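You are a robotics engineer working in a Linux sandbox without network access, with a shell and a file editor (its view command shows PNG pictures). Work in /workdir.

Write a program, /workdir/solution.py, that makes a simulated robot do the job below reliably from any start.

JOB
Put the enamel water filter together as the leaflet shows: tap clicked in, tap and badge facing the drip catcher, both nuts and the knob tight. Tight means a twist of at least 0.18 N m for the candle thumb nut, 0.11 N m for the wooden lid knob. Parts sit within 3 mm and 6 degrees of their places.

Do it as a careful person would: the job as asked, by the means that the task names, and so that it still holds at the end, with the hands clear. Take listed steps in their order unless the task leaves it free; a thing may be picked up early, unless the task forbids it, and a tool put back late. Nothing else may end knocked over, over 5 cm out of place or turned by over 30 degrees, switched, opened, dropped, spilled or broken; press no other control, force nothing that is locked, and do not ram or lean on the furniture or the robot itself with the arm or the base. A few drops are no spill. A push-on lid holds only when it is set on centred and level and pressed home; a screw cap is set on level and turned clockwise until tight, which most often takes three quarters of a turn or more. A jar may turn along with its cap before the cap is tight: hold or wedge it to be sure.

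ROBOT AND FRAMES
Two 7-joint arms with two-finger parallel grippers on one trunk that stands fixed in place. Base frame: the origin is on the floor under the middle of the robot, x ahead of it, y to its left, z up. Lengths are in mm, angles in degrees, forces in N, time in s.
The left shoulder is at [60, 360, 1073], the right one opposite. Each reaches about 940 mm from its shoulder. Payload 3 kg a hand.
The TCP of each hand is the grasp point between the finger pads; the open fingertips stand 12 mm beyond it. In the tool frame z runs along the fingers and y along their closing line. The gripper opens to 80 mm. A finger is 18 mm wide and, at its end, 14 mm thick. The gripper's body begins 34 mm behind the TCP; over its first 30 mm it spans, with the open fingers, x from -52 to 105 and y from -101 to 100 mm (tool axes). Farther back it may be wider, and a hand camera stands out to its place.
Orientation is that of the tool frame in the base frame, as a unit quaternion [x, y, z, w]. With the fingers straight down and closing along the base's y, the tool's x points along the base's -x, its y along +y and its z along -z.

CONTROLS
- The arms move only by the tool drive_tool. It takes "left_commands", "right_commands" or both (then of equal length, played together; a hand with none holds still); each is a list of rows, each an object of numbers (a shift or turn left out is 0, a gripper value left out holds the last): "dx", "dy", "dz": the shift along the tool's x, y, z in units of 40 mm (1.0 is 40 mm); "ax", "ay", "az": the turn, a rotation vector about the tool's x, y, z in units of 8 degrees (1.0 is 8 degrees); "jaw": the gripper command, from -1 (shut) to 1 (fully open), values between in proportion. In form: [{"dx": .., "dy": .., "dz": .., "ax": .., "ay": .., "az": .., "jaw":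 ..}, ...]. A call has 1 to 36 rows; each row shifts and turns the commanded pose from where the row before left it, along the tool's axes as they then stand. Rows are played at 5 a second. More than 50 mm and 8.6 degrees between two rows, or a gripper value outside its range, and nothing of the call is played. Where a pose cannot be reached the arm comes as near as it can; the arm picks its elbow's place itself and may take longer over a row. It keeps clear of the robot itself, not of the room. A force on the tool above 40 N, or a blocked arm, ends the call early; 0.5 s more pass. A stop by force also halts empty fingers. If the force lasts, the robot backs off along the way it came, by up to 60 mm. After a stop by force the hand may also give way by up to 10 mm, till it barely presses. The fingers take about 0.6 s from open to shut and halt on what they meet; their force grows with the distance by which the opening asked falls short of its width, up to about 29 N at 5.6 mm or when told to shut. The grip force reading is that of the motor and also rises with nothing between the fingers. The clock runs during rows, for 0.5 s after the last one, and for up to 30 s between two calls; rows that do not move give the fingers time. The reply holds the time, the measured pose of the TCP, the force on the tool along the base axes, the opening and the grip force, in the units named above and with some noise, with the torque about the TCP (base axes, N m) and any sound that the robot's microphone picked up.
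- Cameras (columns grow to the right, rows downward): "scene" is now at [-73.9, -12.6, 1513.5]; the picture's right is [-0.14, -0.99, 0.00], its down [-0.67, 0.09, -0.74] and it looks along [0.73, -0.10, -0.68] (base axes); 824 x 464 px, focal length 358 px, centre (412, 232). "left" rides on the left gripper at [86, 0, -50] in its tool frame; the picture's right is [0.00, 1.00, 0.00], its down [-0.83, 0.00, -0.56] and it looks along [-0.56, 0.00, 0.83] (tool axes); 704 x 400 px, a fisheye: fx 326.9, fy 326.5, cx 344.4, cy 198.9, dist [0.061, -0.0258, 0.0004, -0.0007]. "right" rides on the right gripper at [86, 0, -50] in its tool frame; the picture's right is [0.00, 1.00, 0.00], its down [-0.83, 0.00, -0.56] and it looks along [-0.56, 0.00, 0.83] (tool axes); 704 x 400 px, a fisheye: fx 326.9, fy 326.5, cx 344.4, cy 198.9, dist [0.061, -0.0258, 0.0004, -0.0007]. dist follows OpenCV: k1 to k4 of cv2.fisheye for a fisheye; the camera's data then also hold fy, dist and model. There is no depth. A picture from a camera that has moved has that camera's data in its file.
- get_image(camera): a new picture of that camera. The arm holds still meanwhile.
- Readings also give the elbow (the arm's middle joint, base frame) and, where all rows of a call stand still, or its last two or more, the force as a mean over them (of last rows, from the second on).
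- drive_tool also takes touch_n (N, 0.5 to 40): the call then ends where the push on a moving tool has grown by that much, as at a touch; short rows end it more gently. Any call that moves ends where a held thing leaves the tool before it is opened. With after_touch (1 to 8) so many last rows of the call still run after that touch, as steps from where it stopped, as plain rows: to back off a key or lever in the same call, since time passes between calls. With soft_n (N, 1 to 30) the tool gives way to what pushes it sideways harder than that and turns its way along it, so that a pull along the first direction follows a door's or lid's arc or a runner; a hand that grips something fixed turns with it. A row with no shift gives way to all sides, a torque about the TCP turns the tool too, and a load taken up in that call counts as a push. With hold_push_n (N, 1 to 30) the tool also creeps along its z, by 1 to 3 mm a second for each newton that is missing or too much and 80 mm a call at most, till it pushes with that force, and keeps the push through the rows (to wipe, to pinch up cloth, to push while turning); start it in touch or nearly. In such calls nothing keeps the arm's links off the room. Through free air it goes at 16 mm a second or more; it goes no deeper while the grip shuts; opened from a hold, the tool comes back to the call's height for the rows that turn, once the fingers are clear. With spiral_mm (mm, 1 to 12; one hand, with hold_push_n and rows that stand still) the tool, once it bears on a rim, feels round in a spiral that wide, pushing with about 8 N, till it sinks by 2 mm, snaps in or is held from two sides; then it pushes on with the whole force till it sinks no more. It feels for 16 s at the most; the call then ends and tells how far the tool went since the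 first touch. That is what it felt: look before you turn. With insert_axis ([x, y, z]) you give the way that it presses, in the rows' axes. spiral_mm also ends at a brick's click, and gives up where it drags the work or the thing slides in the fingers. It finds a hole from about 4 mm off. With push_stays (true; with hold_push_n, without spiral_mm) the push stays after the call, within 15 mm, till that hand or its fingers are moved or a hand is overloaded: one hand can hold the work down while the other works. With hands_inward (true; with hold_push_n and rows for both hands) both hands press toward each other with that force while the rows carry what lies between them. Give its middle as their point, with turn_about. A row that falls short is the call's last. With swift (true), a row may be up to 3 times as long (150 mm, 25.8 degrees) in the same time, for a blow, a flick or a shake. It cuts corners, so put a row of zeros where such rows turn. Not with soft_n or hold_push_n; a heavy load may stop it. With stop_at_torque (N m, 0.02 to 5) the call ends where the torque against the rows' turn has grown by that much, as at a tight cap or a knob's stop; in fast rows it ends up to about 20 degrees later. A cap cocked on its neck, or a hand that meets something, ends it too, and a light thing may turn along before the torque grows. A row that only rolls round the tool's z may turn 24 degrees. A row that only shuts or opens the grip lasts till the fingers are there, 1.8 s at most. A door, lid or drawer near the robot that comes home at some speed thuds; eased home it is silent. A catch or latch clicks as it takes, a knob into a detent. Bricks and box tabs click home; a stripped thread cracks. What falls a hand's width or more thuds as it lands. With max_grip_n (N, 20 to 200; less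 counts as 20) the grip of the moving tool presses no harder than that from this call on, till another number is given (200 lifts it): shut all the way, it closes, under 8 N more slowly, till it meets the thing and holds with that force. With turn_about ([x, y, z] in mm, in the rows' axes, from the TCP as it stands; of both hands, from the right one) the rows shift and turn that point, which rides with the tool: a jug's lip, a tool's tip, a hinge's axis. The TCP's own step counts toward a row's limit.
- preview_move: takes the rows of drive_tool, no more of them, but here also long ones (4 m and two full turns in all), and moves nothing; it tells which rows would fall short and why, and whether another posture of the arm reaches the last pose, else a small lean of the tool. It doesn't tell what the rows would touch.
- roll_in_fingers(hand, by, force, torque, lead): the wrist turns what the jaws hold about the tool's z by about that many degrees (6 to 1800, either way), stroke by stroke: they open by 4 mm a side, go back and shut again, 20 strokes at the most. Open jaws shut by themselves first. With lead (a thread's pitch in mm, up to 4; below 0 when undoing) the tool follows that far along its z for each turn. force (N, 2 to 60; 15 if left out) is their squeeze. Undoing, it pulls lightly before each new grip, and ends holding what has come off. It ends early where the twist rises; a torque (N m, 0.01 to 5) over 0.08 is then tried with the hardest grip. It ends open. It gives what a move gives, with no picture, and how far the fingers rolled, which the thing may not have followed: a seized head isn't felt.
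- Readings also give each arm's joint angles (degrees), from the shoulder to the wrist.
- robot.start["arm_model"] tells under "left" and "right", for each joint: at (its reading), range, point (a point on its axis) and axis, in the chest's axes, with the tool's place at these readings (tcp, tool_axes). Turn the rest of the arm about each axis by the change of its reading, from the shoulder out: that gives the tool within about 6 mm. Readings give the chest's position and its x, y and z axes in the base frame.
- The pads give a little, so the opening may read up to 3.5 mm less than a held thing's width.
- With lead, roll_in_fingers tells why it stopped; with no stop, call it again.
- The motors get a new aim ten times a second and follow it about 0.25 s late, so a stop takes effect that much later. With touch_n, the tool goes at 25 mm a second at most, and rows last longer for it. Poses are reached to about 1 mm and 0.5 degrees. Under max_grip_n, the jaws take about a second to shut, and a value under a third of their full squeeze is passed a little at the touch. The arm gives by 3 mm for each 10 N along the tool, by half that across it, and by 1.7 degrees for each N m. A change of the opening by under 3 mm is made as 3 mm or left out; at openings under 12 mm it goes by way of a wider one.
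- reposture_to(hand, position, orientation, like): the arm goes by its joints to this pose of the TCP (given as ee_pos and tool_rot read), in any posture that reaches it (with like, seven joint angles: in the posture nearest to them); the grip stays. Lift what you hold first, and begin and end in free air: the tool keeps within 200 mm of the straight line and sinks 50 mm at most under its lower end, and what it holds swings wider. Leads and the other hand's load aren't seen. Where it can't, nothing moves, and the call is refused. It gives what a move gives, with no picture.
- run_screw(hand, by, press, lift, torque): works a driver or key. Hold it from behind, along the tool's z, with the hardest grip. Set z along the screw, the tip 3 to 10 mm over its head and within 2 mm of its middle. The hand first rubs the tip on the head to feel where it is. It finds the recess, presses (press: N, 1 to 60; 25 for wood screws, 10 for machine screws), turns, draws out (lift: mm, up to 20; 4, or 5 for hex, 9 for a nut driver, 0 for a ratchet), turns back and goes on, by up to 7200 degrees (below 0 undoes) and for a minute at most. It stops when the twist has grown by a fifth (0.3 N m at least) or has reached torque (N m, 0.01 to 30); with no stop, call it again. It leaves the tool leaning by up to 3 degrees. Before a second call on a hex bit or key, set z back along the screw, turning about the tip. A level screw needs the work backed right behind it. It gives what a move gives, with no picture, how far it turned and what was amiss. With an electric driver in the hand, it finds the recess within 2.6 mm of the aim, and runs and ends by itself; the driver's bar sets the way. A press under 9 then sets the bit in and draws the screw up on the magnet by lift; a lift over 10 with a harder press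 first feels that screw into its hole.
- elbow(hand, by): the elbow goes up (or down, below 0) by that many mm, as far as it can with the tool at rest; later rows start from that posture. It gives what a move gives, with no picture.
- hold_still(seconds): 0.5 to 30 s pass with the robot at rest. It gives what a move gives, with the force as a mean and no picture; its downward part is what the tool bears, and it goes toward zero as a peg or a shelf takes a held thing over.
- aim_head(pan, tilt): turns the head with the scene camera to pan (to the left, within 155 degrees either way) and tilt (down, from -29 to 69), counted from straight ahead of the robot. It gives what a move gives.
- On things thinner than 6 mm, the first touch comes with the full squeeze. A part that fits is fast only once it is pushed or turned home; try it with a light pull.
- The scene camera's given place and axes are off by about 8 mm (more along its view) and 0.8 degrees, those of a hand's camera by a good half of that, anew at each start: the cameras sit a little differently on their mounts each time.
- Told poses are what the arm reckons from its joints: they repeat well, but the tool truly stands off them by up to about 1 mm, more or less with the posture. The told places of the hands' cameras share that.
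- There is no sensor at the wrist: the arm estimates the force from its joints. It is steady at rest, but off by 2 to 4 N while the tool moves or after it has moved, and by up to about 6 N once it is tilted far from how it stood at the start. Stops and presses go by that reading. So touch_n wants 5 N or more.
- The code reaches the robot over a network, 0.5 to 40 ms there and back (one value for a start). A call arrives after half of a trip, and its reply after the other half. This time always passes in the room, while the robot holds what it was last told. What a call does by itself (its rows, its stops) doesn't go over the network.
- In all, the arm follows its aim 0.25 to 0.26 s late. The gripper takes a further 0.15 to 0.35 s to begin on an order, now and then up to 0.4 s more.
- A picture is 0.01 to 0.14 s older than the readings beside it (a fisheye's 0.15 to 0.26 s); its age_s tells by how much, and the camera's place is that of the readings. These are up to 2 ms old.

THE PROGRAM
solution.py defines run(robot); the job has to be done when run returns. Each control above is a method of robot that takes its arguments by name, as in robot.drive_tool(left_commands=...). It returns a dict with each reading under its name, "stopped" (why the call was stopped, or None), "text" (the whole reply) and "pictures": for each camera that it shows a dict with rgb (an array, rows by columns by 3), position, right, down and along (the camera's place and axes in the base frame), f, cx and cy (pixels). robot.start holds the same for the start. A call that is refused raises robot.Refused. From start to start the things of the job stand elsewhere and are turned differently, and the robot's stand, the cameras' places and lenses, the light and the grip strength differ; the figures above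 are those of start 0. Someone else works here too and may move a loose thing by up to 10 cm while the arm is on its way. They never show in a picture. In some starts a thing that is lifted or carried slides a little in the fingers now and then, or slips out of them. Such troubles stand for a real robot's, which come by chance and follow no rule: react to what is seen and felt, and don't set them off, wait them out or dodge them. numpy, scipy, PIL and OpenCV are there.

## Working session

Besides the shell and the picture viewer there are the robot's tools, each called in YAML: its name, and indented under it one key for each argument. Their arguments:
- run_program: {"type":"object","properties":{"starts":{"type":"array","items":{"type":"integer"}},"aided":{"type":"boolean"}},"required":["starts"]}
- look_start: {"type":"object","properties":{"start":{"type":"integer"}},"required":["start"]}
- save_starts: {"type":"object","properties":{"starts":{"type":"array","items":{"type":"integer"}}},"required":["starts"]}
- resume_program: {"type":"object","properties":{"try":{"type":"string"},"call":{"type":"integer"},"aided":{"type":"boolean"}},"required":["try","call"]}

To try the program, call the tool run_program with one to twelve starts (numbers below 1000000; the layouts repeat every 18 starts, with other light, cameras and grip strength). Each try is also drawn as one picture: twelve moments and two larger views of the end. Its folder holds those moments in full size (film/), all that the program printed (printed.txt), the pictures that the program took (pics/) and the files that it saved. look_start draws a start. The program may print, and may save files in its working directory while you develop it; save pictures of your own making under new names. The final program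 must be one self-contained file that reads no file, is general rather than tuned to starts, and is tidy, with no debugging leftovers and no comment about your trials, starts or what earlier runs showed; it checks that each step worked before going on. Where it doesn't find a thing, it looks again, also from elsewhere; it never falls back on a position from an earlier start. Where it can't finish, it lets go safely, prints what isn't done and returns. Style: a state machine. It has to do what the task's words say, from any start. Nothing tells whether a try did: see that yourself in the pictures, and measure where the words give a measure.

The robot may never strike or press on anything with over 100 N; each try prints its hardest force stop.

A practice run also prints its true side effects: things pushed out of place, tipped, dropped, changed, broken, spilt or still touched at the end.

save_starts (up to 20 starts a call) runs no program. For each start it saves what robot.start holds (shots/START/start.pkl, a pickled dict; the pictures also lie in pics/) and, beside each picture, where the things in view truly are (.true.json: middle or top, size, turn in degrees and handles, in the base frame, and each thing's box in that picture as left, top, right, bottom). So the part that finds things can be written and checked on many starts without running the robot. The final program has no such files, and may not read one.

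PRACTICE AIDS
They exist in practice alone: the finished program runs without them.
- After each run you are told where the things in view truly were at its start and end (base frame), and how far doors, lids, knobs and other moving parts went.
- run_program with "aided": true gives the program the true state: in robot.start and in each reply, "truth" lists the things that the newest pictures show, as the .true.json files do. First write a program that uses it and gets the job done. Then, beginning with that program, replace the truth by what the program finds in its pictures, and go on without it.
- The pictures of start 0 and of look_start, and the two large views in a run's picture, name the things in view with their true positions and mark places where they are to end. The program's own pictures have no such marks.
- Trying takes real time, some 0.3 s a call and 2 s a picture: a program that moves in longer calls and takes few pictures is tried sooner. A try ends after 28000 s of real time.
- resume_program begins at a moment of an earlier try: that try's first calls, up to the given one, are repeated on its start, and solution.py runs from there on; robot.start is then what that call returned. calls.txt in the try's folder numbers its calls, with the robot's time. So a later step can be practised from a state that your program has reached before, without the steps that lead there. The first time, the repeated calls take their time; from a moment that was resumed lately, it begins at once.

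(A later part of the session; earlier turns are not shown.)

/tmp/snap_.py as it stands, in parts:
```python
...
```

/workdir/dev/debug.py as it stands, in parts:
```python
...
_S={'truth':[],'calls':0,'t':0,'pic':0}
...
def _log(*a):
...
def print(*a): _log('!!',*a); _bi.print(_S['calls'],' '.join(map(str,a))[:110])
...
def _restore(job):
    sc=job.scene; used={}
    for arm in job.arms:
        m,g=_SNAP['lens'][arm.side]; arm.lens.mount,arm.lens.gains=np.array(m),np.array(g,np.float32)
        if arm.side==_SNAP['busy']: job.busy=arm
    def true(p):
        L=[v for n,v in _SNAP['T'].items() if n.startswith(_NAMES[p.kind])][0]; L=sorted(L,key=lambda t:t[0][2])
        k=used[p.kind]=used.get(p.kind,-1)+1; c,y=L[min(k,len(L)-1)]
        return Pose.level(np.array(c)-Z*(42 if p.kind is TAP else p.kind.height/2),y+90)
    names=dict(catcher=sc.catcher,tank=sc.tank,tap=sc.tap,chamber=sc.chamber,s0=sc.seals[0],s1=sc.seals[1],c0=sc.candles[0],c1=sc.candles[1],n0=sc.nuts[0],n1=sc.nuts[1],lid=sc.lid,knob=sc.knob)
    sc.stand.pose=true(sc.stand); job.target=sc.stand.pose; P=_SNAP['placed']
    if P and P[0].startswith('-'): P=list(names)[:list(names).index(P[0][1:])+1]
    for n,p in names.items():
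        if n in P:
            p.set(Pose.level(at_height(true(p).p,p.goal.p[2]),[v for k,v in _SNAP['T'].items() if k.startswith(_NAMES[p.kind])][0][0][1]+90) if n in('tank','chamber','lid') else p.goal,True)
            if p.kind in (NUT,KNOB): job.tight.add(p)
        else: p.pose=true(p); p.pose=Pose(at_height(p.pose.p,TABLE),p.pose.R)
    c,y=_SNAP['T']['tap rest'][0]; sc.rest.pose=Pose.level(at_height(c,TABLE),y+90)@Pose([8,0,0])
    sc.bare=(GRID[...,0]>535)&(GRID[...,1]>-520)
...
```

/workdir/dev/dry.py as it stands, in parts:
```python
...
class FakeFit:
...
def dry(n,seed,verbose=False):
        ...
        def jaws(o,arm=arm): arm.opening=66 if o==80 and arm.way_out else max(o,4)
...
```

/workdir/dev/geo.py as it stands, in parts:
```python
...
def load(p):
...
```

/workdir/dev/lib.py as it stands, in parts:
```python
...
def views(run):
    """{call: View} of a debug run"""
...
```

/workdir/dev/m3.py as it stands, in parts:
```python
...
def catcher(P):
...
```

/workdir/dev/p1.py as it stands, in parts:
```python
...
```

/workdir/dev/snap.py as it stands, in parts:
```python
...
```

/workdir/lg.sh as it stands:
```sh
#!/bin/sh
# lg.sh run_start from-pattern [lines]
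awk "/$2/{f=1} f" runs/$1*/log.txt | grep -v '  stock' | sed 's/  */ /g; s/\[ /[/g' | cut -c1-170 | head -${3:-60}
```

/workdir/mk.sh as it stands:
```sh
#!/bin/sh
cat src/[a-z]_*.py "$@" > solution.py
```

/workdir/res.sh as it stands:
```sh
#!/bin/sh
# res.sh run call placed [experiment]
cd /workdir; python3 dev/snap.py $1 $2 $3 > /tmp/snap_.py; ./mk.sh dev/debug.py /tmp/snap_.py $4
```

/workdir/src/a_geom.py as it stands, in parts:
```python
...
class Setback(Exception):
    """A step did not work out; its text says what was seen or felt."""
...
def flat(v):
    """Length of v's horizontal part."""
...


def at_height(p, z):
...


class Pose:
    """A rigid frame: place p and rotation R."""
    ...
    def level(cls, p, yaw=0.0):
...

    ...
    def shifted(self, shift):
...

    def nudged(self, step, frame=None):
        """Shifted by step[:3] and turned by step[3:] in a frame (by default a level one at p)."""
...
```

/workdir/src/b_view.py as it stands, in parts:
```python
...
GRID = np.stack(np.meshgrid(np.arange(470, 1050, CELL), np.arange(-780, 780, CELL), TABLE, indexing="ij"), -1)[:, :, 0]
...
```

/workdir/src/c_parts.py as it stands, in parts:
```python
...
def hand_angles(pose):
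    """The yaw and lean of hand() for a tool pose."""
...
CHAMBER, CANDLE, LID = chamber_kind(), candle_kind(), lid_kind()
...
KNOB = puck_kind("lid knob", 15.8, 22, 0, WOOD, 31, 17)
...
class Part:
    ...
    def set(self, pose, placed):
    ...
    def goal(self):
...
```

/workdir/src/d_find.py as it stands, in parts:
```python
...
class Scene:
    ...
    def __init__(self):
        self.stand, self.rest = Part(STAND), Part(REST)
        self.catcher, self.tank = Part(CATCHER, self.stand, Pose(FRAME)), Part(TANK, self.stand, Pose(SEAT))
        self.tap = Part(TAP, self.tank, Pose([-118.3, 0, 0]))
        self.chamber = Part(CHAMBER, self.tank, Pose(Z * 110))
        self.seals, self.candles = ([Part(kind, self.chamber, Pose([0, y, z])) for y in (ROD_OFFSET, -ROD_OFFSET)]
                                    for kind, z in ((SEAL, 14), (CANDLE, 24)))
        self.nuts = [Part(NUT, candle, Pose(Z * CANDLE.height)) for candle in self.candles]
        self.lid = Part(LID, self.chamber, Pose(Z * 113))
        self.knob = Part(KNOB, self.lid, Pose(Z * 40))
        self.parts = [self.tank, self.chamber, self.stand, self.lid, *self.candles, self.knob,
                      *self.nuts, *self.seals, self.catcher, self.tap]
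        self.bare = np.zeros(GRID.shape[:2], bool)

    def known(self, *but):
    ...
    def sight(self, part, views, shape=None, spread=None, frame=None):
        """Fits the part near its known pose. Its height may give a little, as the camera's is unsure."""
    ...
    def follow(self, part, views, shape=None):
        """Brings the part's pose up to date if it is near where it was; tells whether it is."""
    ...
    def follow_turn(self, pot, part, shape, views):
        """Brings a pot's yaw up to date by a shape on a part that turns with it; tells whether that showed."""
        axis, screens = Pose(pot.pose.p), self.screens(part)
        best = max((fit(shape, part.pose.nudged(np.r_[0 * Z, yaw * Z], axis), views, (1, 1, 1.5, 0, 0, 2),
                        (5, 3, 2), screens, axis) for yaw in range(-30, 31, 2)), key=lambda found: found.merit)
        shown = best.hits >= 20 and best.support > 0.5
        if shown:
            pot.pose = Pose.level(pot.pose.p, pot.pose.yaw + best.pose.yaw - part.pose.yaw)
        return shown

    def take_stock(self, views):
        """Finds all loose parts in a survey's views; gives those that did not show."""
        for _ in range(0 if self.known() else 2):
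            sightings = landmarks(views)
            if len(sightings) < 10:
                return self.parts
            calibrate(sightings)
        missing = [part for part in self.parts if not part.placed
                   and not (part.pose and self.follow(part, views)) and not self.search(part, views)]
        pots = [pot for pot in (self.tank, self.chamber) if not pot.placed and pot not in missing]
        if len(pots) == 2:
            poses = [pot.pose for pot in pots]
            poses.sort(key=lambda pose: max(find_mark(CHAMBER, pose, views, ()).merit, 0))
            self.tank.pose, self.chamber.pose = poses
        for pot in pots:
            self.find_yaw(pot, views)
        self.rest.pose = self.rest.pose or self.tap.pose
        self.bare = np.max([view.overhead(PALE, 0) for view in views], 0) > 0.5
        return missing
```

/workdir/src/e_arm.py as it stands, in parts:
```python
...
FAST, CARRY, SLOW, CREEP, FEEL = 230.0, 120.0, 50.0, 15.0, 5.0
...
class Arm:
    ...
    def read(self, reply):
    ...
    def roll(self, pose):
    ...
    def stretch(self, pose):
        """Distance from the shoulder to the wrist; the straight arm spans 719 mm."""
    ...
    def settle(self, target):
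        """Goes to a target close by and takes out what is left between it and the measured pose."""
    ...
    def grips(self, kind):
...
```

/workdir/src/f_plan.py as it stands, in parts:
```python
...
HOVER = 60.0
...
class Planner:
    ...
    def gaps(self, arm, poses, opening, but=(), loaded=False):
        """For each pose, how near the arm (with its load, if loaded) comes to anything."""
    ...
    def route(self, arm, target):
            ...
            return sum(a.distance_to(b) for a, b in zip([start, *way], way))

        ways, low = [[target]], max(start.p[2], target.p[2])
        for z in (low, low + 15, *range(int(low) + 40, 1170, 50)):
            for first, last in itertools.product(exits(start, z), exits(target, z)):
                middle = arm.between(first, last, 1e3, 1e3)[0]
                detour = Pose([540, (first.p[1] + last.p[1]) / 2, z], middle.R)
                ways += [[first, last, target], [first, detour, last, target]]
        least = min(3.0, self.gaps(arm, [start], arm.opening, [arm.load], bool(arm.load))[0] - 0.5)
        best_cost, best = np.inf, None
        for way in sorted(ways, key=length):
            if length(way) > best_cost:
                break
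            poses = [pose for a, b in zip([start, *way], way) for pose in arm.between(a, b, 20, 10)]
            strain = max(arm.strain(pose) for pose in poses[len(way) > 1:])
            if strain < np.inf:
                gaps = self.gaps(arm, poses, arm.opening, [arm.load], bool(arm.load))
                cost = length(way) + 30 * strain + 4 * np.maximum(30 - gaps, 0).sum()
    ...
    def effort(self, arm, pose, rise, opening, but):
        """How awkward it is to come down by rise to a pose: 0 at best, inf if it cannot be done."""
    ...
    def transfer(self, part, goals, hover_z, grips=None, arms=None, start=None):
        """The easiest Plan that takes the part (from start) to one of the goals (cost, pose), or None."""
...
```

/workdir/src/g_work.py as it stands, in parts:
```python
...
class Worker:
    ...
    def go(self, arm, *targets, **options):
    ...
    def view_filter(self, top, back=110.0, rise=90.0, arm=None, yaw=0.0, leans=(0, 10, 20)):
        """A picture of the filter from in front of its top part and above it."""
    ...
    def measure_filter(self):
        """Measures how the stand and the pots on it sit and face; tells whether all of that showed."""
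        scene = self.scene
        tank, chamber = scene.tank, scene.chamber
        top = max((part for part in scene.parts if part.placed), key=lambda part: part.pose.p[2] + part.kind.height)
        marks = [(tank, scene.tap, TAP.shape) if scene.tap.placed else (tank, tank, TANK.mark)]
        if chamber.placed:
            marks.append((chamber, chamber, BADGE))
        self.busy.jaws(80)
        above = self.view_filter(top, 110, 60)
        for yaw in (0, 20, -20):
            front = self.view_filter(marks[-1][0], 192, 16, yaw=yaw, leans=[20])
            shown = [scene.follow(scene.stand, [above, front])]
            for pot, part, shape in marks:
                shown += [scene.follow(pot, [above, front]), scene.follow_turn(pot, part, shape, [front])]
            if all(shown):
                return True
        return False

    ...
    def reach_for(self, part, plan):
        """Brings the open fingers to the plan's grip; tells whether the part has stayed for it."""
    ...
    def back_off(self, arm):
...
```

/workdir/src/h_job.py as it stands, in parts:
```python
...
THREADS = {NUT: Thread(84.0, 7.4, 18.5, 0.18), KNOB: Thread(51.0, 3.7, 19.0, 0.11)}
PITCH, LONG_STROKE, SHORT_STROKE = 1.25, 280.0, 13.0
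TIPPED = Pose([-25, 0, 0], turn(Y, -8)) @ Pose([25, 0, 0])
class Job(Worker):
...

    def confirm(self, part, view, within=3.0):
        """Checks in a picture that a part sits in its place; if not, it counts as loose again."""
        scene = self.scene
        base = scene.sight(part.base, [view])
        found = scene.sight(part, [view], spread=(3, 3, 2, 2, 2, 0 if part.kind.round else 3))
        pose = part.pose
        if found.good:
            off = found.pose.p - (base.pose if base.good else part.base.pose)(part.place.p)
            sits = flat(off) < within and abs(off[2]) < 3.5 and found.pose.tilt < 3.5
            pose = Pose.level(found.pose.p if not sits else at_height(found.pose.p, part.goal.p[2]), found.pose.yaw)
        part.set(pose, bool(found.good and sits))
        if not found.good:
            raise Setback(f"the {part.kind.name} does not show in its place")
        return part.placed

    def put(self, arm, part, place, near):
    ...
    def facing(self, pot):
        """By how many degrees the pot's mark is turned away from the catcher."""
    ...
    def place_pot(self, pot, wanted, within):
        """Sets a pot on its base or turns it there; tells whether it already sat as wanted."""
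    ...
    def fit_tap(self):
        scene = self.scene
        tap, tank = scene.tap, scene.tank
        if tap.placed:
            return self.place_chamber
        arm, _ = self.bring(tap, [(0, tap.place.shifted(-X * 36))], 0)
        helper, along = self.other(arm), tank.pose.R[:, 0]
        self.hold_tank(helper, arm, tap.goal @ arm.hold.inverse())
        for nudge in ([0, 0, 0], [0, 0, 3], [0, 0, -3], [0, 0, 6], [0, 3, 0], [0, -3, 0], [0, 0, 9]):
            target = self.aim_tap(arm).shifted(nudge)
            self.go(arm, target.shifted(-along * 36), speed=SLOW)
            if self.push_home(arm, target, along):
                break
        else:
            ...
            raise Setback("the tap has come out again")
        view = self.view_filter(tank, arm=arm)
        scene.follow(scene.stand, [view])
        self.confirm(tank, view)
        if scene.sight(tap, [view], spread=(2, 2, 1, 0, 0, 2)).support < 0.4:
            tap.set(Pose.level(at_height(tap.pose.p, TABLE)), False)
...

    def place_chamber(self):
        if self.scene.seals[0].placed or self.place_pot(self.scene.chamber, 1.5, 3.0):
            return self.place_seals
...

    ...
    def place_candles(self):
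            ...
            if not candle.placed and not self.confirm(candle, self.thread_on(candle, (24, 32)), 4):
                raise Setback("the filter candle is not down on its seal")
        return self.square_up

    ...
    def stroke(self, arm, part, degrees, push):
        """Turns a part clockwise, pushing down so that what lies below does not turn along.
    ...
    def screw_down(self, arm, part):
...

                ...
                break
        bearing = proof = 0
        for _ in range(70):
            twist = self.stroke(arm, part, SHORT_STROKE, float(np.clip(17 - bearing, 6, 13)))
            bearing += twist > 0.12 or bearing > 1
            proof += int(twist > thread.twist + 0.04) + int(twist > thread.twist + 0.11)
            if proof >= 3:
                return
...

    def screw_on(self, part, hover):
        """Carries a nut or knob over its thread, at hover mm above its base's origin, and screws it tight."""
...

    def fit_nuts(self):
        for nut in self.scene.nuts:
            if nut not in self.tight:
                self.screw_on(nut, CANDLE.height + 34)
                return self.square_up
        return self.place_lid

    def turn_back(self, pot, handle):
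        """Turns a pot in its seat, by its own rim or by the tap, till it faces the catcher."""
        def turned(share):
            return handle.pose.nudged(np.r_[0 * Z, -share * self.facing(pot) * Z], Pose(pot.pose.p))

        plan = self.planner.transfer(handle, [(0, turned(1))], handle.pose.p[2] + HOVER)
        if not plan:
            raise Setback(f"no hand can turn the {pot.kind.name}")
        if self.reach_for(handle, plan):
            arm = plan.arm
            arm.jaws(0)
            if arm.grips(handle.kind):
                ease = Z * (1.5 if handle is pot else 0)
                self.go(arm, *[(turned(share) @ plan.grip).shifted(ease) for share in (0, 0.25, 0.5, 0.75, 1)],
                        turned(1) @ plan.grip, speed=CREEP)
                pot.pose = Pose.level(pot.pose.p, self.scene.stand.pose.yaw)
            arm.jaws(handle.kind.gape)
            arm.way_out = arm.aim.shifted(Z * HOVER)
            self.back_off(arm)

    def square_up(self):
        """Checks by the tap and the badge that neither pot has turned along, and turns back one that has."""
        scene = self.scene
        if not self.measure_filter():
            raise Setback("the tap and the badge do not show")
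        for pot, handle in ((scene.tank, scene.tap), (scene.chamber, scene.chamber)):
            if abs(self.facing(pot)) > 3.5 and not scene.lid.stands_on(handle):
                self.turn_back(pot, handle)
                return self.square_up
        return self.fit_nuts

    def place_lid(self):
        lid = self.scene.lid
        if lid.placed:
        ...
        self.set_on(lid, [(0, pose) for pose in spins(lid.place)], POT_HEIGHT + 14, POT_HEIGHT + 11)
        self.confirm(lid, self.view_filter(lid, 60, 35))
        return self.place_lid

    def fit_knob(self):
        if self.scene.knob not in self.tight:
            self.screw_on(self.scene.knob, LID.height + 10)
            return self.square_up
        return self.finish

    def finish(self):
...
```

```bash
cd /workdir && python3 - <<'EOF'
import sys; sys.path.insert(0,'/workdir/dev'); from sub import sub
F='src/d_find.py'
sub(F,'range(0 if self.known() else 2)','range(0 if self.calibrated else 2)')
sub(F,'''        self.bare = np.zeros(GRID.shape[:2], bool)
''','''        self.bare, self.calibrated = np.zeros(GRID.shape[:2], bool), False
''')
sub(F,'''        return missing''','''        self.calibrated |= not missing
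        return missing''')
sub('dev/debug.py',"sc=job.scene; used={}","sc=job.scene; used={}; sc.calibrated=True")
EOF
./lg.sh 045_start12 '== square_up' 400 | grep -vE 'stroke (280|[0-9][0-9]) P6|P13.*twist -?0.0|hold |lowered|plan |pressed' | cut -c1-120 | head -130
```

```text
 475 785 == square_up
 482 792 see stand 218/247 [664.7 13.4 729.8] err [-0.3 -0.6 -0.2] yaw -0.6
 482 792 see tank 41/58 [704.7 10.9 797.1] err [-1.3 0.9 1.1] yaw 0.0
 482 792 turn tank True -2.7 86/101 err [-1.3 0.9 0. ] yaw 0.3
 482 792 see top chamber 140/151 [704.5 10.7 906.2] err [-0.5 0.7 0.2] yaw -0.0
 482 792 turn top chamber True -3.4 40/40 err [-0.5 0.7 -0. ] yaw -0.4
 482 792 facing 1.8 1.2 tank -3 mber -3
 482 792 == fit_nuts
 486 798 see thumb nut 60/60 [595.5 -120.7 730.3] err [-0.5 0.3 0.3]
 490 805 see thumb nut 58/60 [595.6 -120.9 730.2] err [-0.4 0.1 0.2]
 497 817 see filter candle 61/80 [706.6 50.5 929.5] err [-0.4 1.5 -0.5]
 501 820 see filter candle 51/68 [706.5 50.7 929.4] err [-0.5 1.7 -0.6]
 580 995 stroke 193 P6 -> 2044 twist -0.01 1022.1 
 663 1112 stroke 13 P13 -> 2173 twist 0.14 1020.8 tank -3 mber -3 nut 237
 674 1125 stroke 13 P13 -> 2186 twist 0.19 1019.4 tank -3 mber -3 nut 236
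 685 1137 stroke 13 P13 -> 2198 twist 0.44 1020.0 tank -3 mber -4 nut 226
 696 1151 stroke 13 P13 -> 2211 twist 0.40 1018.3 tank -4 mber -6 nut 220
 697 1152 == square_up
 704 1161 see stand 218/248 [664.7 13.2 729.7] err [-0.3 -0.8 -0.3] yaw -0.6
 704 1161 see tank 55/75 [704.2 10.5 796.5] err [-1.8 0.5 0.5] yaw 1.3
 704 1161 turn tank True -3.9 87/103 err [-1.8 0.5 0. ] yaw 0.1
 704 1161 see top chamber 127/139 [703.9 10.5 906.3] err [-0.1 -0.5 0.3] yaw 1.4
 704 1161 turn top chamber True -6.8 40/40 err [-0.1 -0.5 -0. ] yaw -0.8
 704 1161 facing 0.6 -2.2 tank -4 mber -6 nut 220
 704 1161 == fit_nuts
 708 1166 see thumb nut 60/60 [596.7 -222.1 730.5] err [-0.3 0.9 0.5]
 712 1173 see thumb nut 58/60 [597. -221.8 730.6] err [-0. 1.2 0.6]
 721 1188 see filter candle 50/60 [699.5 -27.7 929.7] err [-0.5 1.3 -0.3]
 726 1192 see filter candle 36/48 [700.2 -27.9 930. ] err [0.2 1.1 0. ]
 888 1474 stroke 13 P13 -> 2160 twist 0.11 1020.5 
 899 1488 stroke 13 P13 -> 2173 twist 0.23 1021.3 tank -4 mber -6 nut 267 nut 220
 909 1500 stroke 13 P13 -> 2185 twist 0.39 1021.2 tank -4 mber -12 nut 256 nut 215
 910 1501 == square_up
 917 1509 see stand 215/246 [664.9 13.3 730. ] err [-0.1 -0.7 0. ] yaw -0.6
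 917 1509 see tank 41/54 [706. 11.2 797.1] err [-1. 0.2 1.1] yaw 0.1
 917 1509 turn tank True -4.2 83/103 err [-1. 0.2 0. ] yaw -0.2
 917 1509 see top chamber 138/149 [708. 11. 906.3] err [-0. 0. 0.3] yaw 5.0
 917 1509 turn top chamber True -12.0 40/40 err [-0. 0. -0.] yaw -0.0
 922 1519 see top chamber 93/100 [708. 10.8 906.8] err [0. -0.2 0.8] yaw -0.0
 926 1526 see top chamber 54/77 [707.9 10.9 907.2] err [-0.1 -0.1 1.2] yaw -0.0
 934 1539 facing 0.4 0.0 tank -4 mber -12 nut 256 nut 215
 941 1547 see stand 222/251 [665.2 12. 730.1] err [0.2 -2. 0.1] yaw -0.4
 941 1547 see tank 75/92 [706.3 10. 797.4] err [-0.7 -1. 1.4] yaw -0.0
 941 1547 turn tank True -3.8 71/101 err [-0.7 -1. 0. ] yaw 0.2
 941 1547 see top chamber 155/162 [708. 9.8 906.5] err [-0. -1.2 0.5] yaw -0.3
 941 1547 turn top chamber True -4.1 40/40 err [-0. -1.2 -0. ] yaw -0.1
 941 1547 facing 0.6 0.3 tank -4 mber -4 nut 264 nut 222
 941 1547 == fit_nuts
 941 1547 == place_lid
 945 1554 see lid 79/79 [770.1 557.9 730.1] err [0.1 -1.1 0.6]
 949 1561 see lid 48/50 [770.1 557.9 730. ] err [0.1 -1.1 0.5]
 959 1578 see top chamber 7/17 [705.3 12.9 906. ] err [-2.7 1.9 0. ] yaw -0.1
 966 1593 see top chamber 38/82 [705.4 10.2 909.5] err [-2.6 -0.8 3.5] yaw -0.1
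 966 1593 see lid 61/61 [708. 10. 1019.3] tilt 0.1 err [0.1 -1.1 0.8]
 966 1593 confirm lid True
 966 1593 == fit_knob
 971 1601 see lid knob 48/48 [659.5 -296.1 730.4] err [-0.5 0.9 0.4]
 975 1608 see lid knob 48/48 [659.1 -296.1 730.5] err [-0.9 0.9 0.5]
 981 1620 see lid 52/52 [707.7 10.9 1019.1] err [-0.3 -0.1 0.6]
 987 1625 see lid 50/51 [707.9 10.9 1019.1] err [-0.1 -0.1 0.6]
 992 1629 see lid 51/51 [707.9 11.1 1018.9] err [-0.1 0.1 0.4]
1033 1720 stroke 139 P6 -> 979 twist 0.00 1080.0 
1102 1817 stroke 13 P13 -> 1082 twist 0.16 1078.9 tank -4 mber -4 lid 97 nut 263 nut 222 knob 147
1113 1830 stroke 13 P13 -> 1094 twist 0.23 1078.8 tank -4 mber -4 lid 88 nut 263 nut 222 knob 137
1114 1832 == square_up
1121 1842 see stand 220/249 [664.6 13.5 730. ] err [-0.4 -0.5 -0. ] yaw -0.5
1121 1842 see tank 69/82 [705.6 11.2 797.4] err [-2.4 0.2 1.4] yaw 0.1
1121 1842 turn tank True -4.3 78/100 err [-2.4 0.2 0. ] yaw -0.3
1121 1842 see top chamber 68/116 [705.6 11.2 907.4] err [-2.4 1.2 1.4] yaw -0.5
1121 1842 turn top chamber True -4.2 40/40 err [-0.7 0.9 -0. ] yaw -0.2
1124 1845 see stand 234/266 [664.8 13.5 730.2] err [-0.2 -0.5 0.2] yaw -0.6
1124 1845 see tank 66/83 [705.6 10.8 797.5] err [-2.4 -0.2 1.5] yaw -0.3
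1124 1845 turn tank True -3.9 63/81 err [-2.4 -0.2 0. ] yaw 0.1
1124 1845 see top chamber 67/120 [705.8 10.4 907.2] err [-2.2 0.4 1.2] yaw 0.1
1124 1845 turn top chamber True -4.3 40/40 err [-0.7 0.6 -0. ] yaw -0.3
1127 1848 see stand 241/267 [664.6 13.3 730.4] err [-0.4 -0.7 0.4] yaw -0.5
1127 1848 see tank 69/81 [705.7 11.4 797.5] err [-2.3 0.4 1.5] yaw 0.1
1127 1848 turn tank True -4.5 59/81 err [-2.3 0.4 0. ] yaw -0.5
1127 1848 see top chamber 64/123 [705.1 11.7 908. ] err [-2.9 1.7 2. ] yaw -0.9
1127 1848 turn top chamber True -4.2 40/40 err [-0.7 1.2 -0. ] yaw -0.2
1127 1848 !! square_up: the tap and the badge do not show
1127 1848 == recover
1127 1848 == take_stock
1156 1882 see stand 219/248 [665. 13.3 729.6] err [0. -0.7 -0.4] yaw -0.6
1156 1882 see tank 69/80 [706.4 10.9 796.7] err [-1.6 -0.1 0.7] yaw -0.6
1156 1882 turn tank True -4.4 78/103 err [-1.6 -0.1 0. ] yaw -0.4
1156 1882 see top chamber 65/119 [706.2 11. 907.4] err [-1.8 1. 1.4] yaw -0.0
1156 1882 turn top chamber True -4.2 40/40 err [0.1 0.7 -0. ] yaw -0.2
1159 1885 see stand 232/266 [665.1 13.4 730. ] err [0.1 -0.6 0. ] yaw -0.6
1159 1885 see tank 73/86 [706.1 10.6 797.3] err [-1.9 -0.4 1.3] yaw -0.4
1159 1885 turn tank True -3.8 57/82 err [-1.9 -0.4 0. ] yaw 0.2
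1159 1885 see top chamber 65/114 [706.1 11. 907.6] err [-1.9 1. 1.6] yaw 0.3
1159 1885 turn top chamber True -4.4 40/40 err [-0.2 0.4 -0. ] yaw -0.4
1162 1888 see stand 234/264 [664.7 13. 730. ] err [-0.3 -1. 0. ] yaw -0.6
1162 1888 see tank 60/71 [706.6 10.9 796.7] err [-1.4 -0.1 0.7] yaw 0.2
1162 1888 turn tank True -4.7 57/81 err [-1.4 -0.1 0. ] yaw -0.7
1162 1888 see top chamber 71/118 [706.3 11.3 907.2] err [-1.7 1.3 1.2] yaw -1.3
1162 1888 turn top chamber True -4.1 40/40 err [-1.7 1.3 -0. ] yaw -0.1
1162 1888 == place_stand
1162 1888 == place_catcher
1162 1888 == place_tank
1162 1888 == fit_tap
1162 1888 == place_chamber
1162 1888 == place_seals
1162 1888 == place_candles
1162 1888 == square_up
1169 1895 see stand 213/250 [664.7 13.3 729.9] err [-0.3 -0.7 -0.1] yaw -0.5
1169 1895 see tank 53/63 [706.2 11. 796.9] err [-1.8 -0. 0.9] yaw -0.6
1169 1895 turn tank True -4.4 85/103 err [-1.8 -0. 0. ] yaw -0.4
1169 1895 see top chamber 61/98 [706. 10.8 907.2] err [-2. 0.8 1.2] yaw 0.2
1169 1895 turn top chamber True -4.2 40/40 err [-2. 0.8 -0. ] yaw -0.2
1169 1895 facing 0.2 0.3 tank -4 mber -4 lid 88 nut 263 nut 222 knob 137
1169 1895 == fit_nuts
1169 1895 == place_lid
1169 1895 == fit_knob
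1169 1895 == finish
1171 1900 !! The water filter is put together.
1171 1900 end; cpu 61 s
```

```bash
cd /workdir && grep -h -B2 'confirm' runs/04[45]_*/log.txt | sed 's/  */ /g; s/\[ /[/g' | grep -v '^--' | paste - - - | sed -E 's/ ?[0-9]+ [0-9]+ see //g; s/ [0-9]+ [0-9]+ confirm/ =>/; s/\[[0-9. -]+\] (tilt|err)/\1/g; s/\t/ |/g' | grep -E 'chamber|lid|catcher' | grep -v candle | cut -c1-190; grep -h -E 'stroke.*twist 0.[1-9]' runs/045_start1[05]/log.txt | cut -c1-110
```

```text
stand 113/124 err [-0. 0.5 -0.1] yaw 0.1 |drip catcher 83/120 tilt 0.6 err [0. -0.2 -0. ] yaw 0.2 | => drip catcher True
tank 46/92 err [-2.6 0.6 5.8] yaw 0.3 |top chamber 74/78 tilt 0.2 err [0. 0. 0.6] yaw 0.6 | => top chamber True
stand 122/130 err [0.2 0.9 0.1] yaw -0.1 |drip catcher 87/120 tilt 0.7 err [0.4 1.1 -0.1] yaw 0.0 | => drip catcher True
tank 52/92 err [-2. 0.7 6.1] yaw 1.5 |top chamber 75/79 tilt 0.1 err [0.3 -0.5 0.5] yaw -0.7 | => top chamber True
stand 126/137 err [-0.1 -0.5 0.5] yaw -0.3 |drip catcher 93/120 tilt 1.4 err [0.2 -0.2 0.3] yaw 179.9 | => drip catcher True
tank 43/86 err [-1.8 1. 5.5] yaw 1.4 |top chamber 75/79 tilt 0.1 err [0.2 -0.6 0.9] yaw 0.2 | => top chamber True
stand 135/146 err [0.7 -0.7 1. ] yaw -0.5 |drip catcher 90/120 tilt 0.9 err [1.1 0. 0.4] yaw 179.9 | => drip catcher True
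tank 47/91 err [-1.9 -0.2 5.2] yaw 0.0 |top chamber 73/78 tilt 0.1 err [-0.4 -0.4 1.4] yaw 1.0 | => top chamber True
stand 113/127 err [0.1 0.2 0.5] yaw 0.5 |drip catcher 85/120 tilt 0.9 err [-0.1 0.2 0. ] yaw 0.5 | => drip catcher True
tank 56/93 err [-2.6 -0.1 6.6] yaw 1.4 |top chamber 78/82 tilt 0.1 err [-0.3 -0.5 0.6] yaw -0.2 | => top chamber False
tank 48/93 err [-2.4 -1.9 5.9] yaw 1.4 |top chamber 66/76 tilt 0.2 err [-0.2 -0.8 0.8] yaw -1.2 | => top chamber True
stand 113/127 err [0.2 -0.1 0.6] yaw 0.4 |drip catcher 88/120 tilt 1.0 err [0.1 -0.2 0.8] yaw -179.2 | => drip catcher True
tank 40/92 err [-2.7 0.7 5.7] yaw -0.0 |top chamber 76/80 tilt 0.1 err [-0.6 0.3 0.5] yaw -0.2 | => top chamber True
top chamber 45/98 err [-3.6 0.4 5.6] yaw -0.7 |lid 57/63 err [0.5 -0.2 0.3] | => lid True
stand 127/145 err [-0.1 -1.5 0.6] yaw -0.4 |drip catcher 79/120 tilt 0.9 err [0.9 -1.6 -1.1] yaw -0.4 | => drip catcher True
tank 49/93 err [-3.1 1.1 5.1] yaw 0.1 |top chamber 82/84 err [-0.8 0.6 0.1] yaw -0.0 | => top chamber True
top chamber 38/82 err [-2.6 -0.8 3.5] yaw -0.1 |lid 61/61 tilt 0.1 err [0.1 -1.1 0.8] | => lid True
stand 117/126 err [-0.5 -0.4 0.3] yaw -0.4 |drip catcher 97/120 tilt 0.9 err [0.2 0.1 -0.1] yaw 179.7 | => drip catcher True
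tank 42/85 err [-2.2 0.2 5. ] yaw -0.7 |top chamber 78/80 tilt 0.2 err [-0.5 -0.7 0.4] yaw -1.0 | => top chamber True
top chamber 32/70 err [-1.4 0.3 1.4] yaw -0.7 |lid 58/59 tilt 0.1 err [0.4 0.6 0.5] |1068 1777 confirm lid True
 609 1068    stroke 13 P13 -> 2161 twist 0.14 1019.5 tank 1 mber 7  nut -31
 627 1092    stroke 13 P13 -> 2186 twist 0.19 1018.6 tank 1 mber 7  nut -39
 638 1110    stroke 13 P13 -> 2198 twist 0.17 1017.8 tank 1 mber 7  nut -40
 649 1124    stroke 13 P13 -> 2211 twist 0.39 1018.5 tank 0 mber 6  nut -49
 660 1137    stroke 13 P13 -> 2224 twist 0.23 1017.8 tank 0 mber 5  nut -50
 918 1572    stroke 13 P13 -> 2173 twist 0.25 1019.2 tank 0 mber 1  nut -54  nut -67
 929 1586    stroke 13 P13 -> 2185 twist 0.37 1019.2 tank 0 mber 0  nut -55  nut -76
1093 1860    stroke 13 P13 -> 1069 twist 0.14 1076.0 tank 0 mber 0  lid 72  nut -55 knob 155
1104 1878    stroke 13 P13 -> 1081 twist 0.36 1075.7 tank 0 mber 0  lid 71  nut -55 knob 146
1115 1891    stroke 13 P13 -> 1094 twist 0.27 1074.8 tank 0 mber -1  lid 71  nut -55 knob 146
 745 1266    stroke 13 P13 -> 2187 twist 0.26 1019.5 tank 7 mber 9  nut 109
 755 1284    stroke 13 P13 -> 2200 twist 0.27 1016.8 tank 7 mber 9  nut 109
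 766 1297    stroke 13 P13 -> 2212 twist 0.15 1017.6 tank 7 mber 8  nut 107
 786 1322    stroke 13 P13 -> 2237 twist 0.37 1017.8 tank 7 mber 8  nut 106
 996 1667    stroke 13 P13 -> 2172 twist 0.13 1019.8 tank 7 mber 7  nut -59  nut 106
1007 1680    stroke 13 P13 -> 2185 twist 0.30 1020.3 tank 7 mber 7  nut -69  nut 106
1018 1693    stroke 13 P13 -> 2197 twist 0.18 1017.3 tank 7 mber 7  nut -70  nut 106
1026 1709    stroke 13 P13 -> 2210 twist 0.33 1018.8 tank 7 mber 7  nut -72  nut 106
1216 2029    stroke 13 P13 -> 1069 twist 0.17 1076.4 tank 6 mber 7  lid 56  nut -72  nut 106 knob 44
1227 2048    stroke 13 P13 -> 1082 twist 0.20 1076.1 tank 6 mber 7  lid 56  nut -72  nut 106 knob 32
1236 2059    stroke 13 P13 -> 1094 twist 0.26 1074.1 tank 6 mber 7  lid 55  nut -72  nut 106 knob 30
```

```bash
cd /workdir && cat > /tmp/e8.py <<'EOF'
import sys; sys.path.insert(0,'/workdir/dev'); from sub import sub
F='src/f_plan.py'
sub(F,'''        least = min(3.0, self.gaps(arm, [start], arm.opening, [arm.load], bool(arm.load))[0] - 0.5)
''','''        first_gap, last_gap = self.gaps(arm, [start, target], arm.opening, [arm.load], bool(arm.load))
        least = min(3.0, first_gap - 0.5, max(last_gap - 0.5, 0))
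''')
F='src/g_work.py'
sub(F,'''            shown = [scene.follow(scene.stand, [above, front])]
            for pot, part, shape in marks:
                shown += [scene.follow(pot, [above, front]), scene.follow_turn(pot, part, shape, [front])]
            if all(shown):
''','''            shown = scene.follow(scene.stand, [above, front])
            for pot, part, shape in marks:
                if not scene.lid.placed:
                    scene.follow(pot, [above, front])
                shown &= scene.follow_turn(pot, part, shape, [front])
            if shown:
''')
F='src/h_job.py'
sub(F,'''    def confirm(self, part, view, within=3.0):
        """Checks in a picture that a part sits in its place; if not, it counts as loose again."""
        scene = self.scene
        base = scene.sight(part.base, [view])
        found = scene.sight(part, [view], spread=(3, 3, 2, 2, 2, 0 if part.kind.round else 3))
        pose = part.pose
        if found.good:
            off = found.pose.p - (base.pose if base.good else part.base.pose)(part.place.p)
            sits = flat(off) < within and abs(off[2]) < 3.5 and found.pose.tilt < 3.5
            pose = Pose.level(found.pose.p if not sits else at_height(found.pose.p, part.goal.p[2]), found.pose.yaw)
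        part.set(pose, bool(found.good and sits))
        if not found.good:
            raise Setback(f"the {part.kind.name} does not show in its place")
        return part.placed
''','''    def confirm(self, part, view, within=3.0):
        """Checks in a picture that a part sits in its place; if not, it counts as loose again."""
        scene = self.scene
        if part.base is scene.stand:
            scene.follow(scene.stand, [view])
        found = scene.sight(part, [view], spread=(3, 3, 2, 2, 2, 0 if part.kind.round else 3))
        if not found.good:
            part.set(part.pose, False)
            raise Setback(f"the {part.kind.name} does not show in its place")
        off = found.pose.p - part.goal.p
        sits = bool(flat(off) < within and abs(off[2]) < 3.5 and found.pose.tilt < 3.5)
        part.set(Pose.level(found.pose.p - Z * off[2] * sits, found.pose.yaw), sits)
        return sits
''')
sub(F,'self.place_pot(self.scene.chamber, 1.5, 3.0)','self.place_pot(self.scene.chamber, 1.5, 3.5)')
sub(F,'self.confirm(lid, self.view_filter(lid, 60, 35))','self.confirm(lid, self.view_filter(lid, 60, 35), 3.5)')
sub(F,'''        view = self.view_filter(tank, arm=arm)
        scene.follow(scene.stand, [view])
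        self.confirm(tank, view)
''','''        view = self.view_filter(tank, arm=arm)
        self.confirm(tank, view, 4)
''')
sub(F,'''is not down on its seal")
        return self.square_up''','''is not down on its seal")
        return self.fit_nuts''')
sub(F,'''            twist = self.stroke(arm, part, SHORT_STROKE, float(np.clip(17 - bearing, 6, 13)))
''','''            degrees = LAST_STROKE if twist > 0.12 else SHORT_STROKE
            twist = self.stroke(arm, part, degrees, float(np.clip(17 - bearing, 6, 13)))
''')
sub(F,'bearing = proof = 0','twist = bearing = proof = 0')
sub(F,'if proof >= 3:','if proof >= 2:')
sub(F,'PITCH, LONG_STROKE, SHORT_STROKE = 1.25, 280.0, 13.0','PITCH, LONG_STROKE, SHORT_STROKE, LAST_STROKE = 1.25, 280.0, 13.0, 9.0')
s=open(F).read()
a=s.index('    def fit_nuts'); b=s.index('    def place_lid')
s=s[:a]+'''    def fit_nuts(self):
        for nut in self.scene.nuts:
            if nut not in self.tight:
                self.measure_filter()
                self.screw_on(nut, CANDLE.height + 34)
        return self.square_up

    def turn_back(self, pot, handle):
        """Turns a pot in its seat, by its own rim or by the tap, till it is centred and faces the catcher."""
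        off, axis = at_height(self.scene.tank.goal.p - pot.pose.p, 0), Pose(pot.pose.p)
        step = np.r_[off, -self.facing(pot) * Z]
        plan = self.planner.transfer(handle, [(0, handle.pose.nudged(step, axis))], handle.pose.p[2] + HOVER)
        if not plan:
            raise Setback(f"no hand can turn the {pot.kind.name}")
        if self.reach_for(handle, plan):
            arm = plan.arm
            arm.jaws(0)
            if arm.grips(handle.kind):
                way = [arm.aim.nudged(share * step, axis) for share in (0, 0.25, 0.5, 0.75, 1)]
                self.go(arm, *[pose.shifted(Z * 1.5 * (handle is pot)) for pose in way], way[-1], speed=CREEP)
                arm.settle(way[-1])
                pot.pose = pot.pose.nudged(step, axis)
            arm.jaws(handle.kind.gape)
            arm.way_out = arm.aim.shifted(Z * HOVER)
            self.back_off(arm)

    def square_up(self):
        """Checks by the tap and the badge that no pot has turned along, and turns back one that has."""
        scene = self.scene
        tank, chamber = scene.tank, scene.chamber
        for tries_left in (4, 3, 2, 1, 0):
            if not self.measure_filter():
                raise Setback("the tap and the badge do not show")
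            askew = abs(self.facing(chamber)) > 2.5 or (flat(chamber.pose.p - tank.goal.p) > 2.2 and tries_left > 2)
            if tries_left and abs(self.facing(tank)) > 3.2:
                self.turn_back(tank, scene.tap)
            elif tries_left and askew and not scene.lid.placed:
                self.turn_back(chamber, chamber)
            else:
                return self.finish if scene.knob in self.tight else self.place_lid

'''+s[b:]
open(F,'w').write(s)
sub(F,'''        if self.scene.knob not in self.tight:
            self.screw_on(self.scene.knob, LID.height + 10)
            return self.square_up
        return self.finish
''','''        self.screw_on(self.scene.knob, LID.height + 10)
        return self.square_up
''')
EOF
python3 /tmp/e8.py; cd dev; cat > /tmp/t.py <<'EOF'
import sys; sys.path.insert(0,'/workdir/dev')
from dry import *
job=dry(6,8)
job=dry(19,5); sc=job.scene; pl=job.planner; ch=sc.knob; a=job.arms[1]
for g in KNOB.grips:
    p=ch.pose@g
    if max(a.stretch(p),a.stretch(p.shifted(Z*60)))<725:
        print(p.p,np.round(hand_angles(p)[0]),np.linalg.norm(hand_angles(p)[1]).round(),'st',round(a.stretch(p)),round(a.roll(p)),pl.gaps(a,[p,p.shifted(Z*60)],57,(ch,)), pl.effort(a,p,60,57,(ch,)))
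EOF
python3 /tmp/t.py | cut -c1-200
```

```text
6 8 OK  -40.0 13s relay lid knob [ 776. -474.]; mover candle seal [ 653. -296.]->[ 605. -267.]; mover filter candle [ 587. -467.]->[ 614. -495.]; mover filter candle [ 644. -238.]->[ 667. -265.]
1 5 BAD 20.0 17s relay thumb nut [ 578. -240.]; relay candle seal [ 596. -474.]; mover top chamber [ 833. -172.]->[ 802. -161.]; mover lid [745. 581.]->[785. 527.]; mover lid knob [ 866. -330.]->[ 931
[ 930.6  -299.88  747.  ] -172.0 35.0 st 713 139 [15.66 15.66] inf
[ 930.6  -299.88  747.67] -172.0 50.0 st 707 139 [ 5.27 41.34] inf
[ 930.6  -299.88  747.  ] -157.0 35.0 st 716 154 [18.47 18.47] inf
[ 930.6  -299.88  747.67] -157.0 50.0 st 707 154 [ 5.27 42.38] inf
[ 930.6  -299.88  747.  ] -142.0 35.0 st 724 169 [20.54 20.54] inf
[ 930.6  -299.88  747.67] -142.0 50.0 st 713 169 [ 5.27 29.51] inf
[ 930.6  -299.88  747.67] 143.0 50.0 st 719 94 [ 5.27 30.03] inf
[ 930.6  -299.88  747.  ] 158.0 35.0 st 719 109 [18.38 18.38] inf
[ 930.6  -299.88  747.67] 158.0 50.0 st 708 109 [ 5.27 42.35] inf
[ 930.6  -299.88  747.  ] 173.0 35.0 st 714 124 [15.63 15.63] inf
[ 930.6  -299.88  747.67] 173.0 50.0 st 706 124 [ 2.76 41.33] inf
```

```bash
cd /workdir && grep -m1 '== square_up' runs/045_start10/log.txt; cat > dev/x5.py <<'EOF'
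def experiment(job):
    sc=job.scene
    for fake in (-8,7):
        job.measure_filter(); f=job.facing; job.facing=lambda pot:fake
        job.turn_back(sc.tank,sc.tap); job.facing=f
        _log('TURNED'); job.square_up()
        _log([(t['name'][-5:],t['centre'],t['yaw'],t['tilt']) for t in _S['truth'] if t['centre'][2]>800 and 'candle' not in t['name'] or 'stand' in t['name']])
EOF
C=$(grep -m1 '== square_up' runs/045_start10/log.txt | awk '{print $1}'); ./res.sh 045_start10 $C -c1 dev/x5.py; echo $C; sed -n "$((C-1)),$((C+1))p" runs/045_start10/calls.txt | cut -c1-100
```

```text
 419  727 == square_up
419
418 727.4 s hold_still
419 727.4 s get_image
420 729.1 s drive_toolTraceback (most recent call last):
  File "/workdir/dev/snap.py", line 11, in <module>
    for t in m['truth']: by.setdefault(t['name'],[]).append((list(t['centre']),t['yaw']))
                                                                               ~^^^^^^^
KeyError: 'yaw'
```

```bash
cd /workdir && sed -i "s/t\['yaw'\]))/t.get('yaw',0)))/" dev/snap.py && python3 - <<'EOF'
import pickle
f=open('/workdir/runs/045_start10/views.pkl','rb')
s=set()
while True:
    try: m=pickle.load(f)
    except EOFError: break
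    for t in m['truth']:
        if 'yaw' not in t and t['name'] not in s: s.add(t['name']); print(m['call'],t)
EOF
./res.sh 045_start10 419 -c1 dev/x5.py; tail -c 600 /tmp/snap_.py
```

```text
8 {'name': 'yellow mailer right inner wall', 'centre': [681.0, 816.0, 731.0], 'handles': [[681.0, 798.0, 731.0]], 'moves': 'turns', 'axis': [-1.0, 0.0, 0.0], 'pivot': [681.0, 842.0, 731.0], 'now': 0.0, 'shut_open': [90.0, 0.0]}
), ([705.0, -41.0, 925.0], -4.0)], 'filter candle': [([705.0, -40.0, 966.0], -117.0), ([707.0, -118.0, 966.0], -53.0)], 'enamel lid': [([775.0, 420.0, 755.0], 11.0)], 'push-in tap': [([588.0, -81.0, 837.0], -89.0)], 'candle thumb nut': [([566.0, -454.0, 737.0], 146.0), ([898.0, -517.0, 737.0], 115.0)], 'wooden lid knob': [([628.0, -323.0, 741.0], -63.0)], 'tap rest': [([585.0, 281.0, 742.0], -110.0)], 'bean packet': [([728.0, 690.0, 750.0], -6.0)], 'yellow mailer right inner wall': [([681.0, 816.0, 731.0], 0)], 'leaflet': [([1160.0, 247.0, 863.0], -81.0)]}, 'busy': 'right', 'placed': ['-c1']}
```

resume_program:
  try: "045_start10"
  call: 419
  aided: true

```text
start 10: the program ran to its end; ended at 890 s after 113 calls; force stops 0; side effects: none; picture: runs/046_start10/film.png
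truly, at the start (base frame, mm): oak filter stand middle [783.0, -73.0, 767.0], turned -91.0 degrees; drip catcher middle [611.0, 91.0, 741.0], turned -144.0 degrees; enamel tank middle [826.0, 149.0, 790.0], turned -101.0 degrees; enamel top chamber middle [879.0, -331.0, 790.0], turned 122.0 degrees; candle seal middle [589.0, -83.0, 735.0], turned 172.0 degrees; filter candle middle [668.0, -244.0, 766.0], turned -163.0 degrees; candle seal middle [579.0, -167.0, 735.0], turned -37.0 degrees; filter candle middle [679.0, -487.0, 766.0], turned -26.0 degrees; enamel lid middle [775.0, 420.0, 755.0], turned 11.0 degrees; push-in tap middle [593.0, 279.0, 772.0], turned -110.0 degrees; candle thumb nut middle [566.0, -454.0, 737.0], turned 146.0 degrees; candle thumb nut middle [898.0, -517.0, 737.0], turned 115.0 degrees; wooden lid knob middle [628.0, -323.0, 741.0], turned -63.0 degrees; tap rest middle [585.0, 281.0, 742.0], turned -110.0 degrees
truly, at the end (base frame, mm): oak filter stand middle [664.0, -80.0, 767.0], turned -90.0 degrees; drip catcher middle [560.0, -81.0, 755.0], turned 90.0 degrees; enamel tank middle [708.0, -81.0, 856.0], turned -90.0 degrees; enamel top chamber middle [706.0, -81.0, 966.0], turned -89.0 degrees; filter candle middle [706.0, -41.0, 966.0], turned -118.0 degrees; enamel lid middle [775.0, 420.0, 755.0], turned 11.0 degrees; push-in tap middle [589.0, -80.0, 837.0], turned -90.0 degrees; candle thumb nut middle [566.0, -454.0, 737.0], turned 146.0 degrees; candle thumb nut middle [898.0, -517.0, 737.0], turned 115.0 degrees; wooden lid knob middle [628.0, -323.0, 741.0], turned -63.0 degrees
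truly, parts that move: yellow mailer right inner wall turns from 90 (shut) to 0 (open) degrees: 0 at the start, 0 to 0 on the way, 0 at the end
```

```bash
cd /workdir && ./lg.sh 046_start10 '.' 100 | grep -vE 'see (stand|tank|top)' | cut -c1-200
```

```text
 7 735 turn tank True 1.2 66/102 err [-0.9 0.4 0. ] yaw 0.2
 7 735 turn top chamber True 2.0 40/40 err [-0.3 0.4 0. ] yaw -0.0
 7 735 plan tap 5.1 left [574. -82. 840.] yaw 1 lean 25 -> [577. -101. 840.] yaw 9 lean 25
 13 746 see tap 71/79 [588.3 -82.1 795.3] err [0.3 -1.1 0.3] yaw -1.1
 27 770 TURNED
 27 770 == square_up
 34 779 turn tank True 9.0 63/84 err [-1.3 -0.8 0. ] yaw -0.0
 34 779 turn top chamber True 9.6 40/40 err [0.1 -0.1 0. ] yaw -0.4
 34 779 plan tap 5.2 left [579. -102. 840.] yaw 8 lean 30 -> [577. -81. 840.] yaw -1 lean 30
 38 783 see tap 67/79 [590.7 -99.8 795.8] err [-0.3 -0.8 0.8] yaw -1.2
 57 813 turn tank True 0.3 80/101 err [-1.4 0.1 0. ] yaw 0.3
 57 813 turn top chamber True 1.1 40/40 err [-0.3 0.2 0. ] yaw 0.1
 57 813 facing 0.0 0.8 tank 0 mber 1
 57 813 [('stand', [664.0, -80.0, 767.0], -90.0, 0), (' tank', [708.0, -80.0, 856.0], -90.0, 0), ('amber', [707.0, -80.0, 966.0], -89.0, 0), ('n tap', [590.0, -80.0, 837.
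 64 820 turn tank True 0.7 55/103 err [-1.2 0.2 0. ] yaw 0.7
 64 820 turn top chamber True 1.0 40/40 err [0.1 0.1 0. ] yaw 0.0
 64 820 plan tap 5.1 left [576. -81. 840.] yaw -0 lean 25 -> [577. -66. 840.] yaw -7 lean 25
 68 824 see tap 69/79 [589.7 -80.1 795.7] err [-0.3 -0.1 0.7] yaw -1.1
 80 845 TURNED
 87 854 turn tank True -6.8 64/85 err [-1.6 -0.7 0. ] yaw 0.2
 87 854 turn top chamber True -6.3 40/40 err [-0.6 -0.1 0. ] yaw -0.3
 87 854 plan tap 5.2 left [577. -64. 840.] yaw -9 lean 25 -> [577. -80. 840.] yaw -2 lean 25
 91 858 see tap 61/79 [589.9 -65.7 795.9] err [-1.1 -0.7 0.9] yaw -1.3
 112 890 turn tank True 0.3 77/101 err [-1.7 -0.5 0. ] yaw 0.3
 112 890 turn top chamber True 0.5 40/40 err [0.2 -0.2 0. ] yaw -0.5
 112 890 facing 0.0 0.2 tank 0 mber 1
 112 890 [('stand', [664.0, -80.0, 767.0], -90.0, 0), (' tank', [708.0, -81.0, 856.0], -90.0, 0), ('amber', [706.0, -81.0, 966.0], -89.0, 0), ('n tap', [589.0, -80.0, 837
 112 890 end; cpu 5 s
```

```bash
cd /workdir && python3 - <<'EOF'
import sys; sys.path.insert(0,'/workdir/dev'); from sub import sub
sub('src/g_work.py','''            for pot, part, shape in marks:
                if not scene.lid.placed:
                    scene.follow(pot, [above, front])
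                shown &=''','''            if not scene.lid.placed:
                scene.follow(upper, [above, front])
            for pot, part, shape in marks:
                shown &=''')
sub('src/g_work.py','''        self.busy.jaws(80)
        above''','''        upper = marks[-1][0]
        self.busy.jaws(80)
        above''')
sub('src/g_work.py','self.view_filter(marks[-1][0], 192','self.view_filter(upper, 192')
sub('src/d_find.py','shown = best.hits >= 20 and best.support > 0.5','shown = best.hits >= 20 and best.support > 0.45')
EOF
./mk.sh dev/debug.py; cd dev; timeout 200 python3 dry.py 0 11,13,15 | cut -c1-100
```

```text
15 0 OK  10.0 15s relay thumb nut [ 578. -168.]; relay candle seal [ 740. -276.]; relay candle seal 
11 0 OK  -50.0 11s relay candle seal [614. 480.]; relay candle seal [ 596. -510.]
13 0 OK  -70.0 8s relay thumb nut [ 596. -312.]
```

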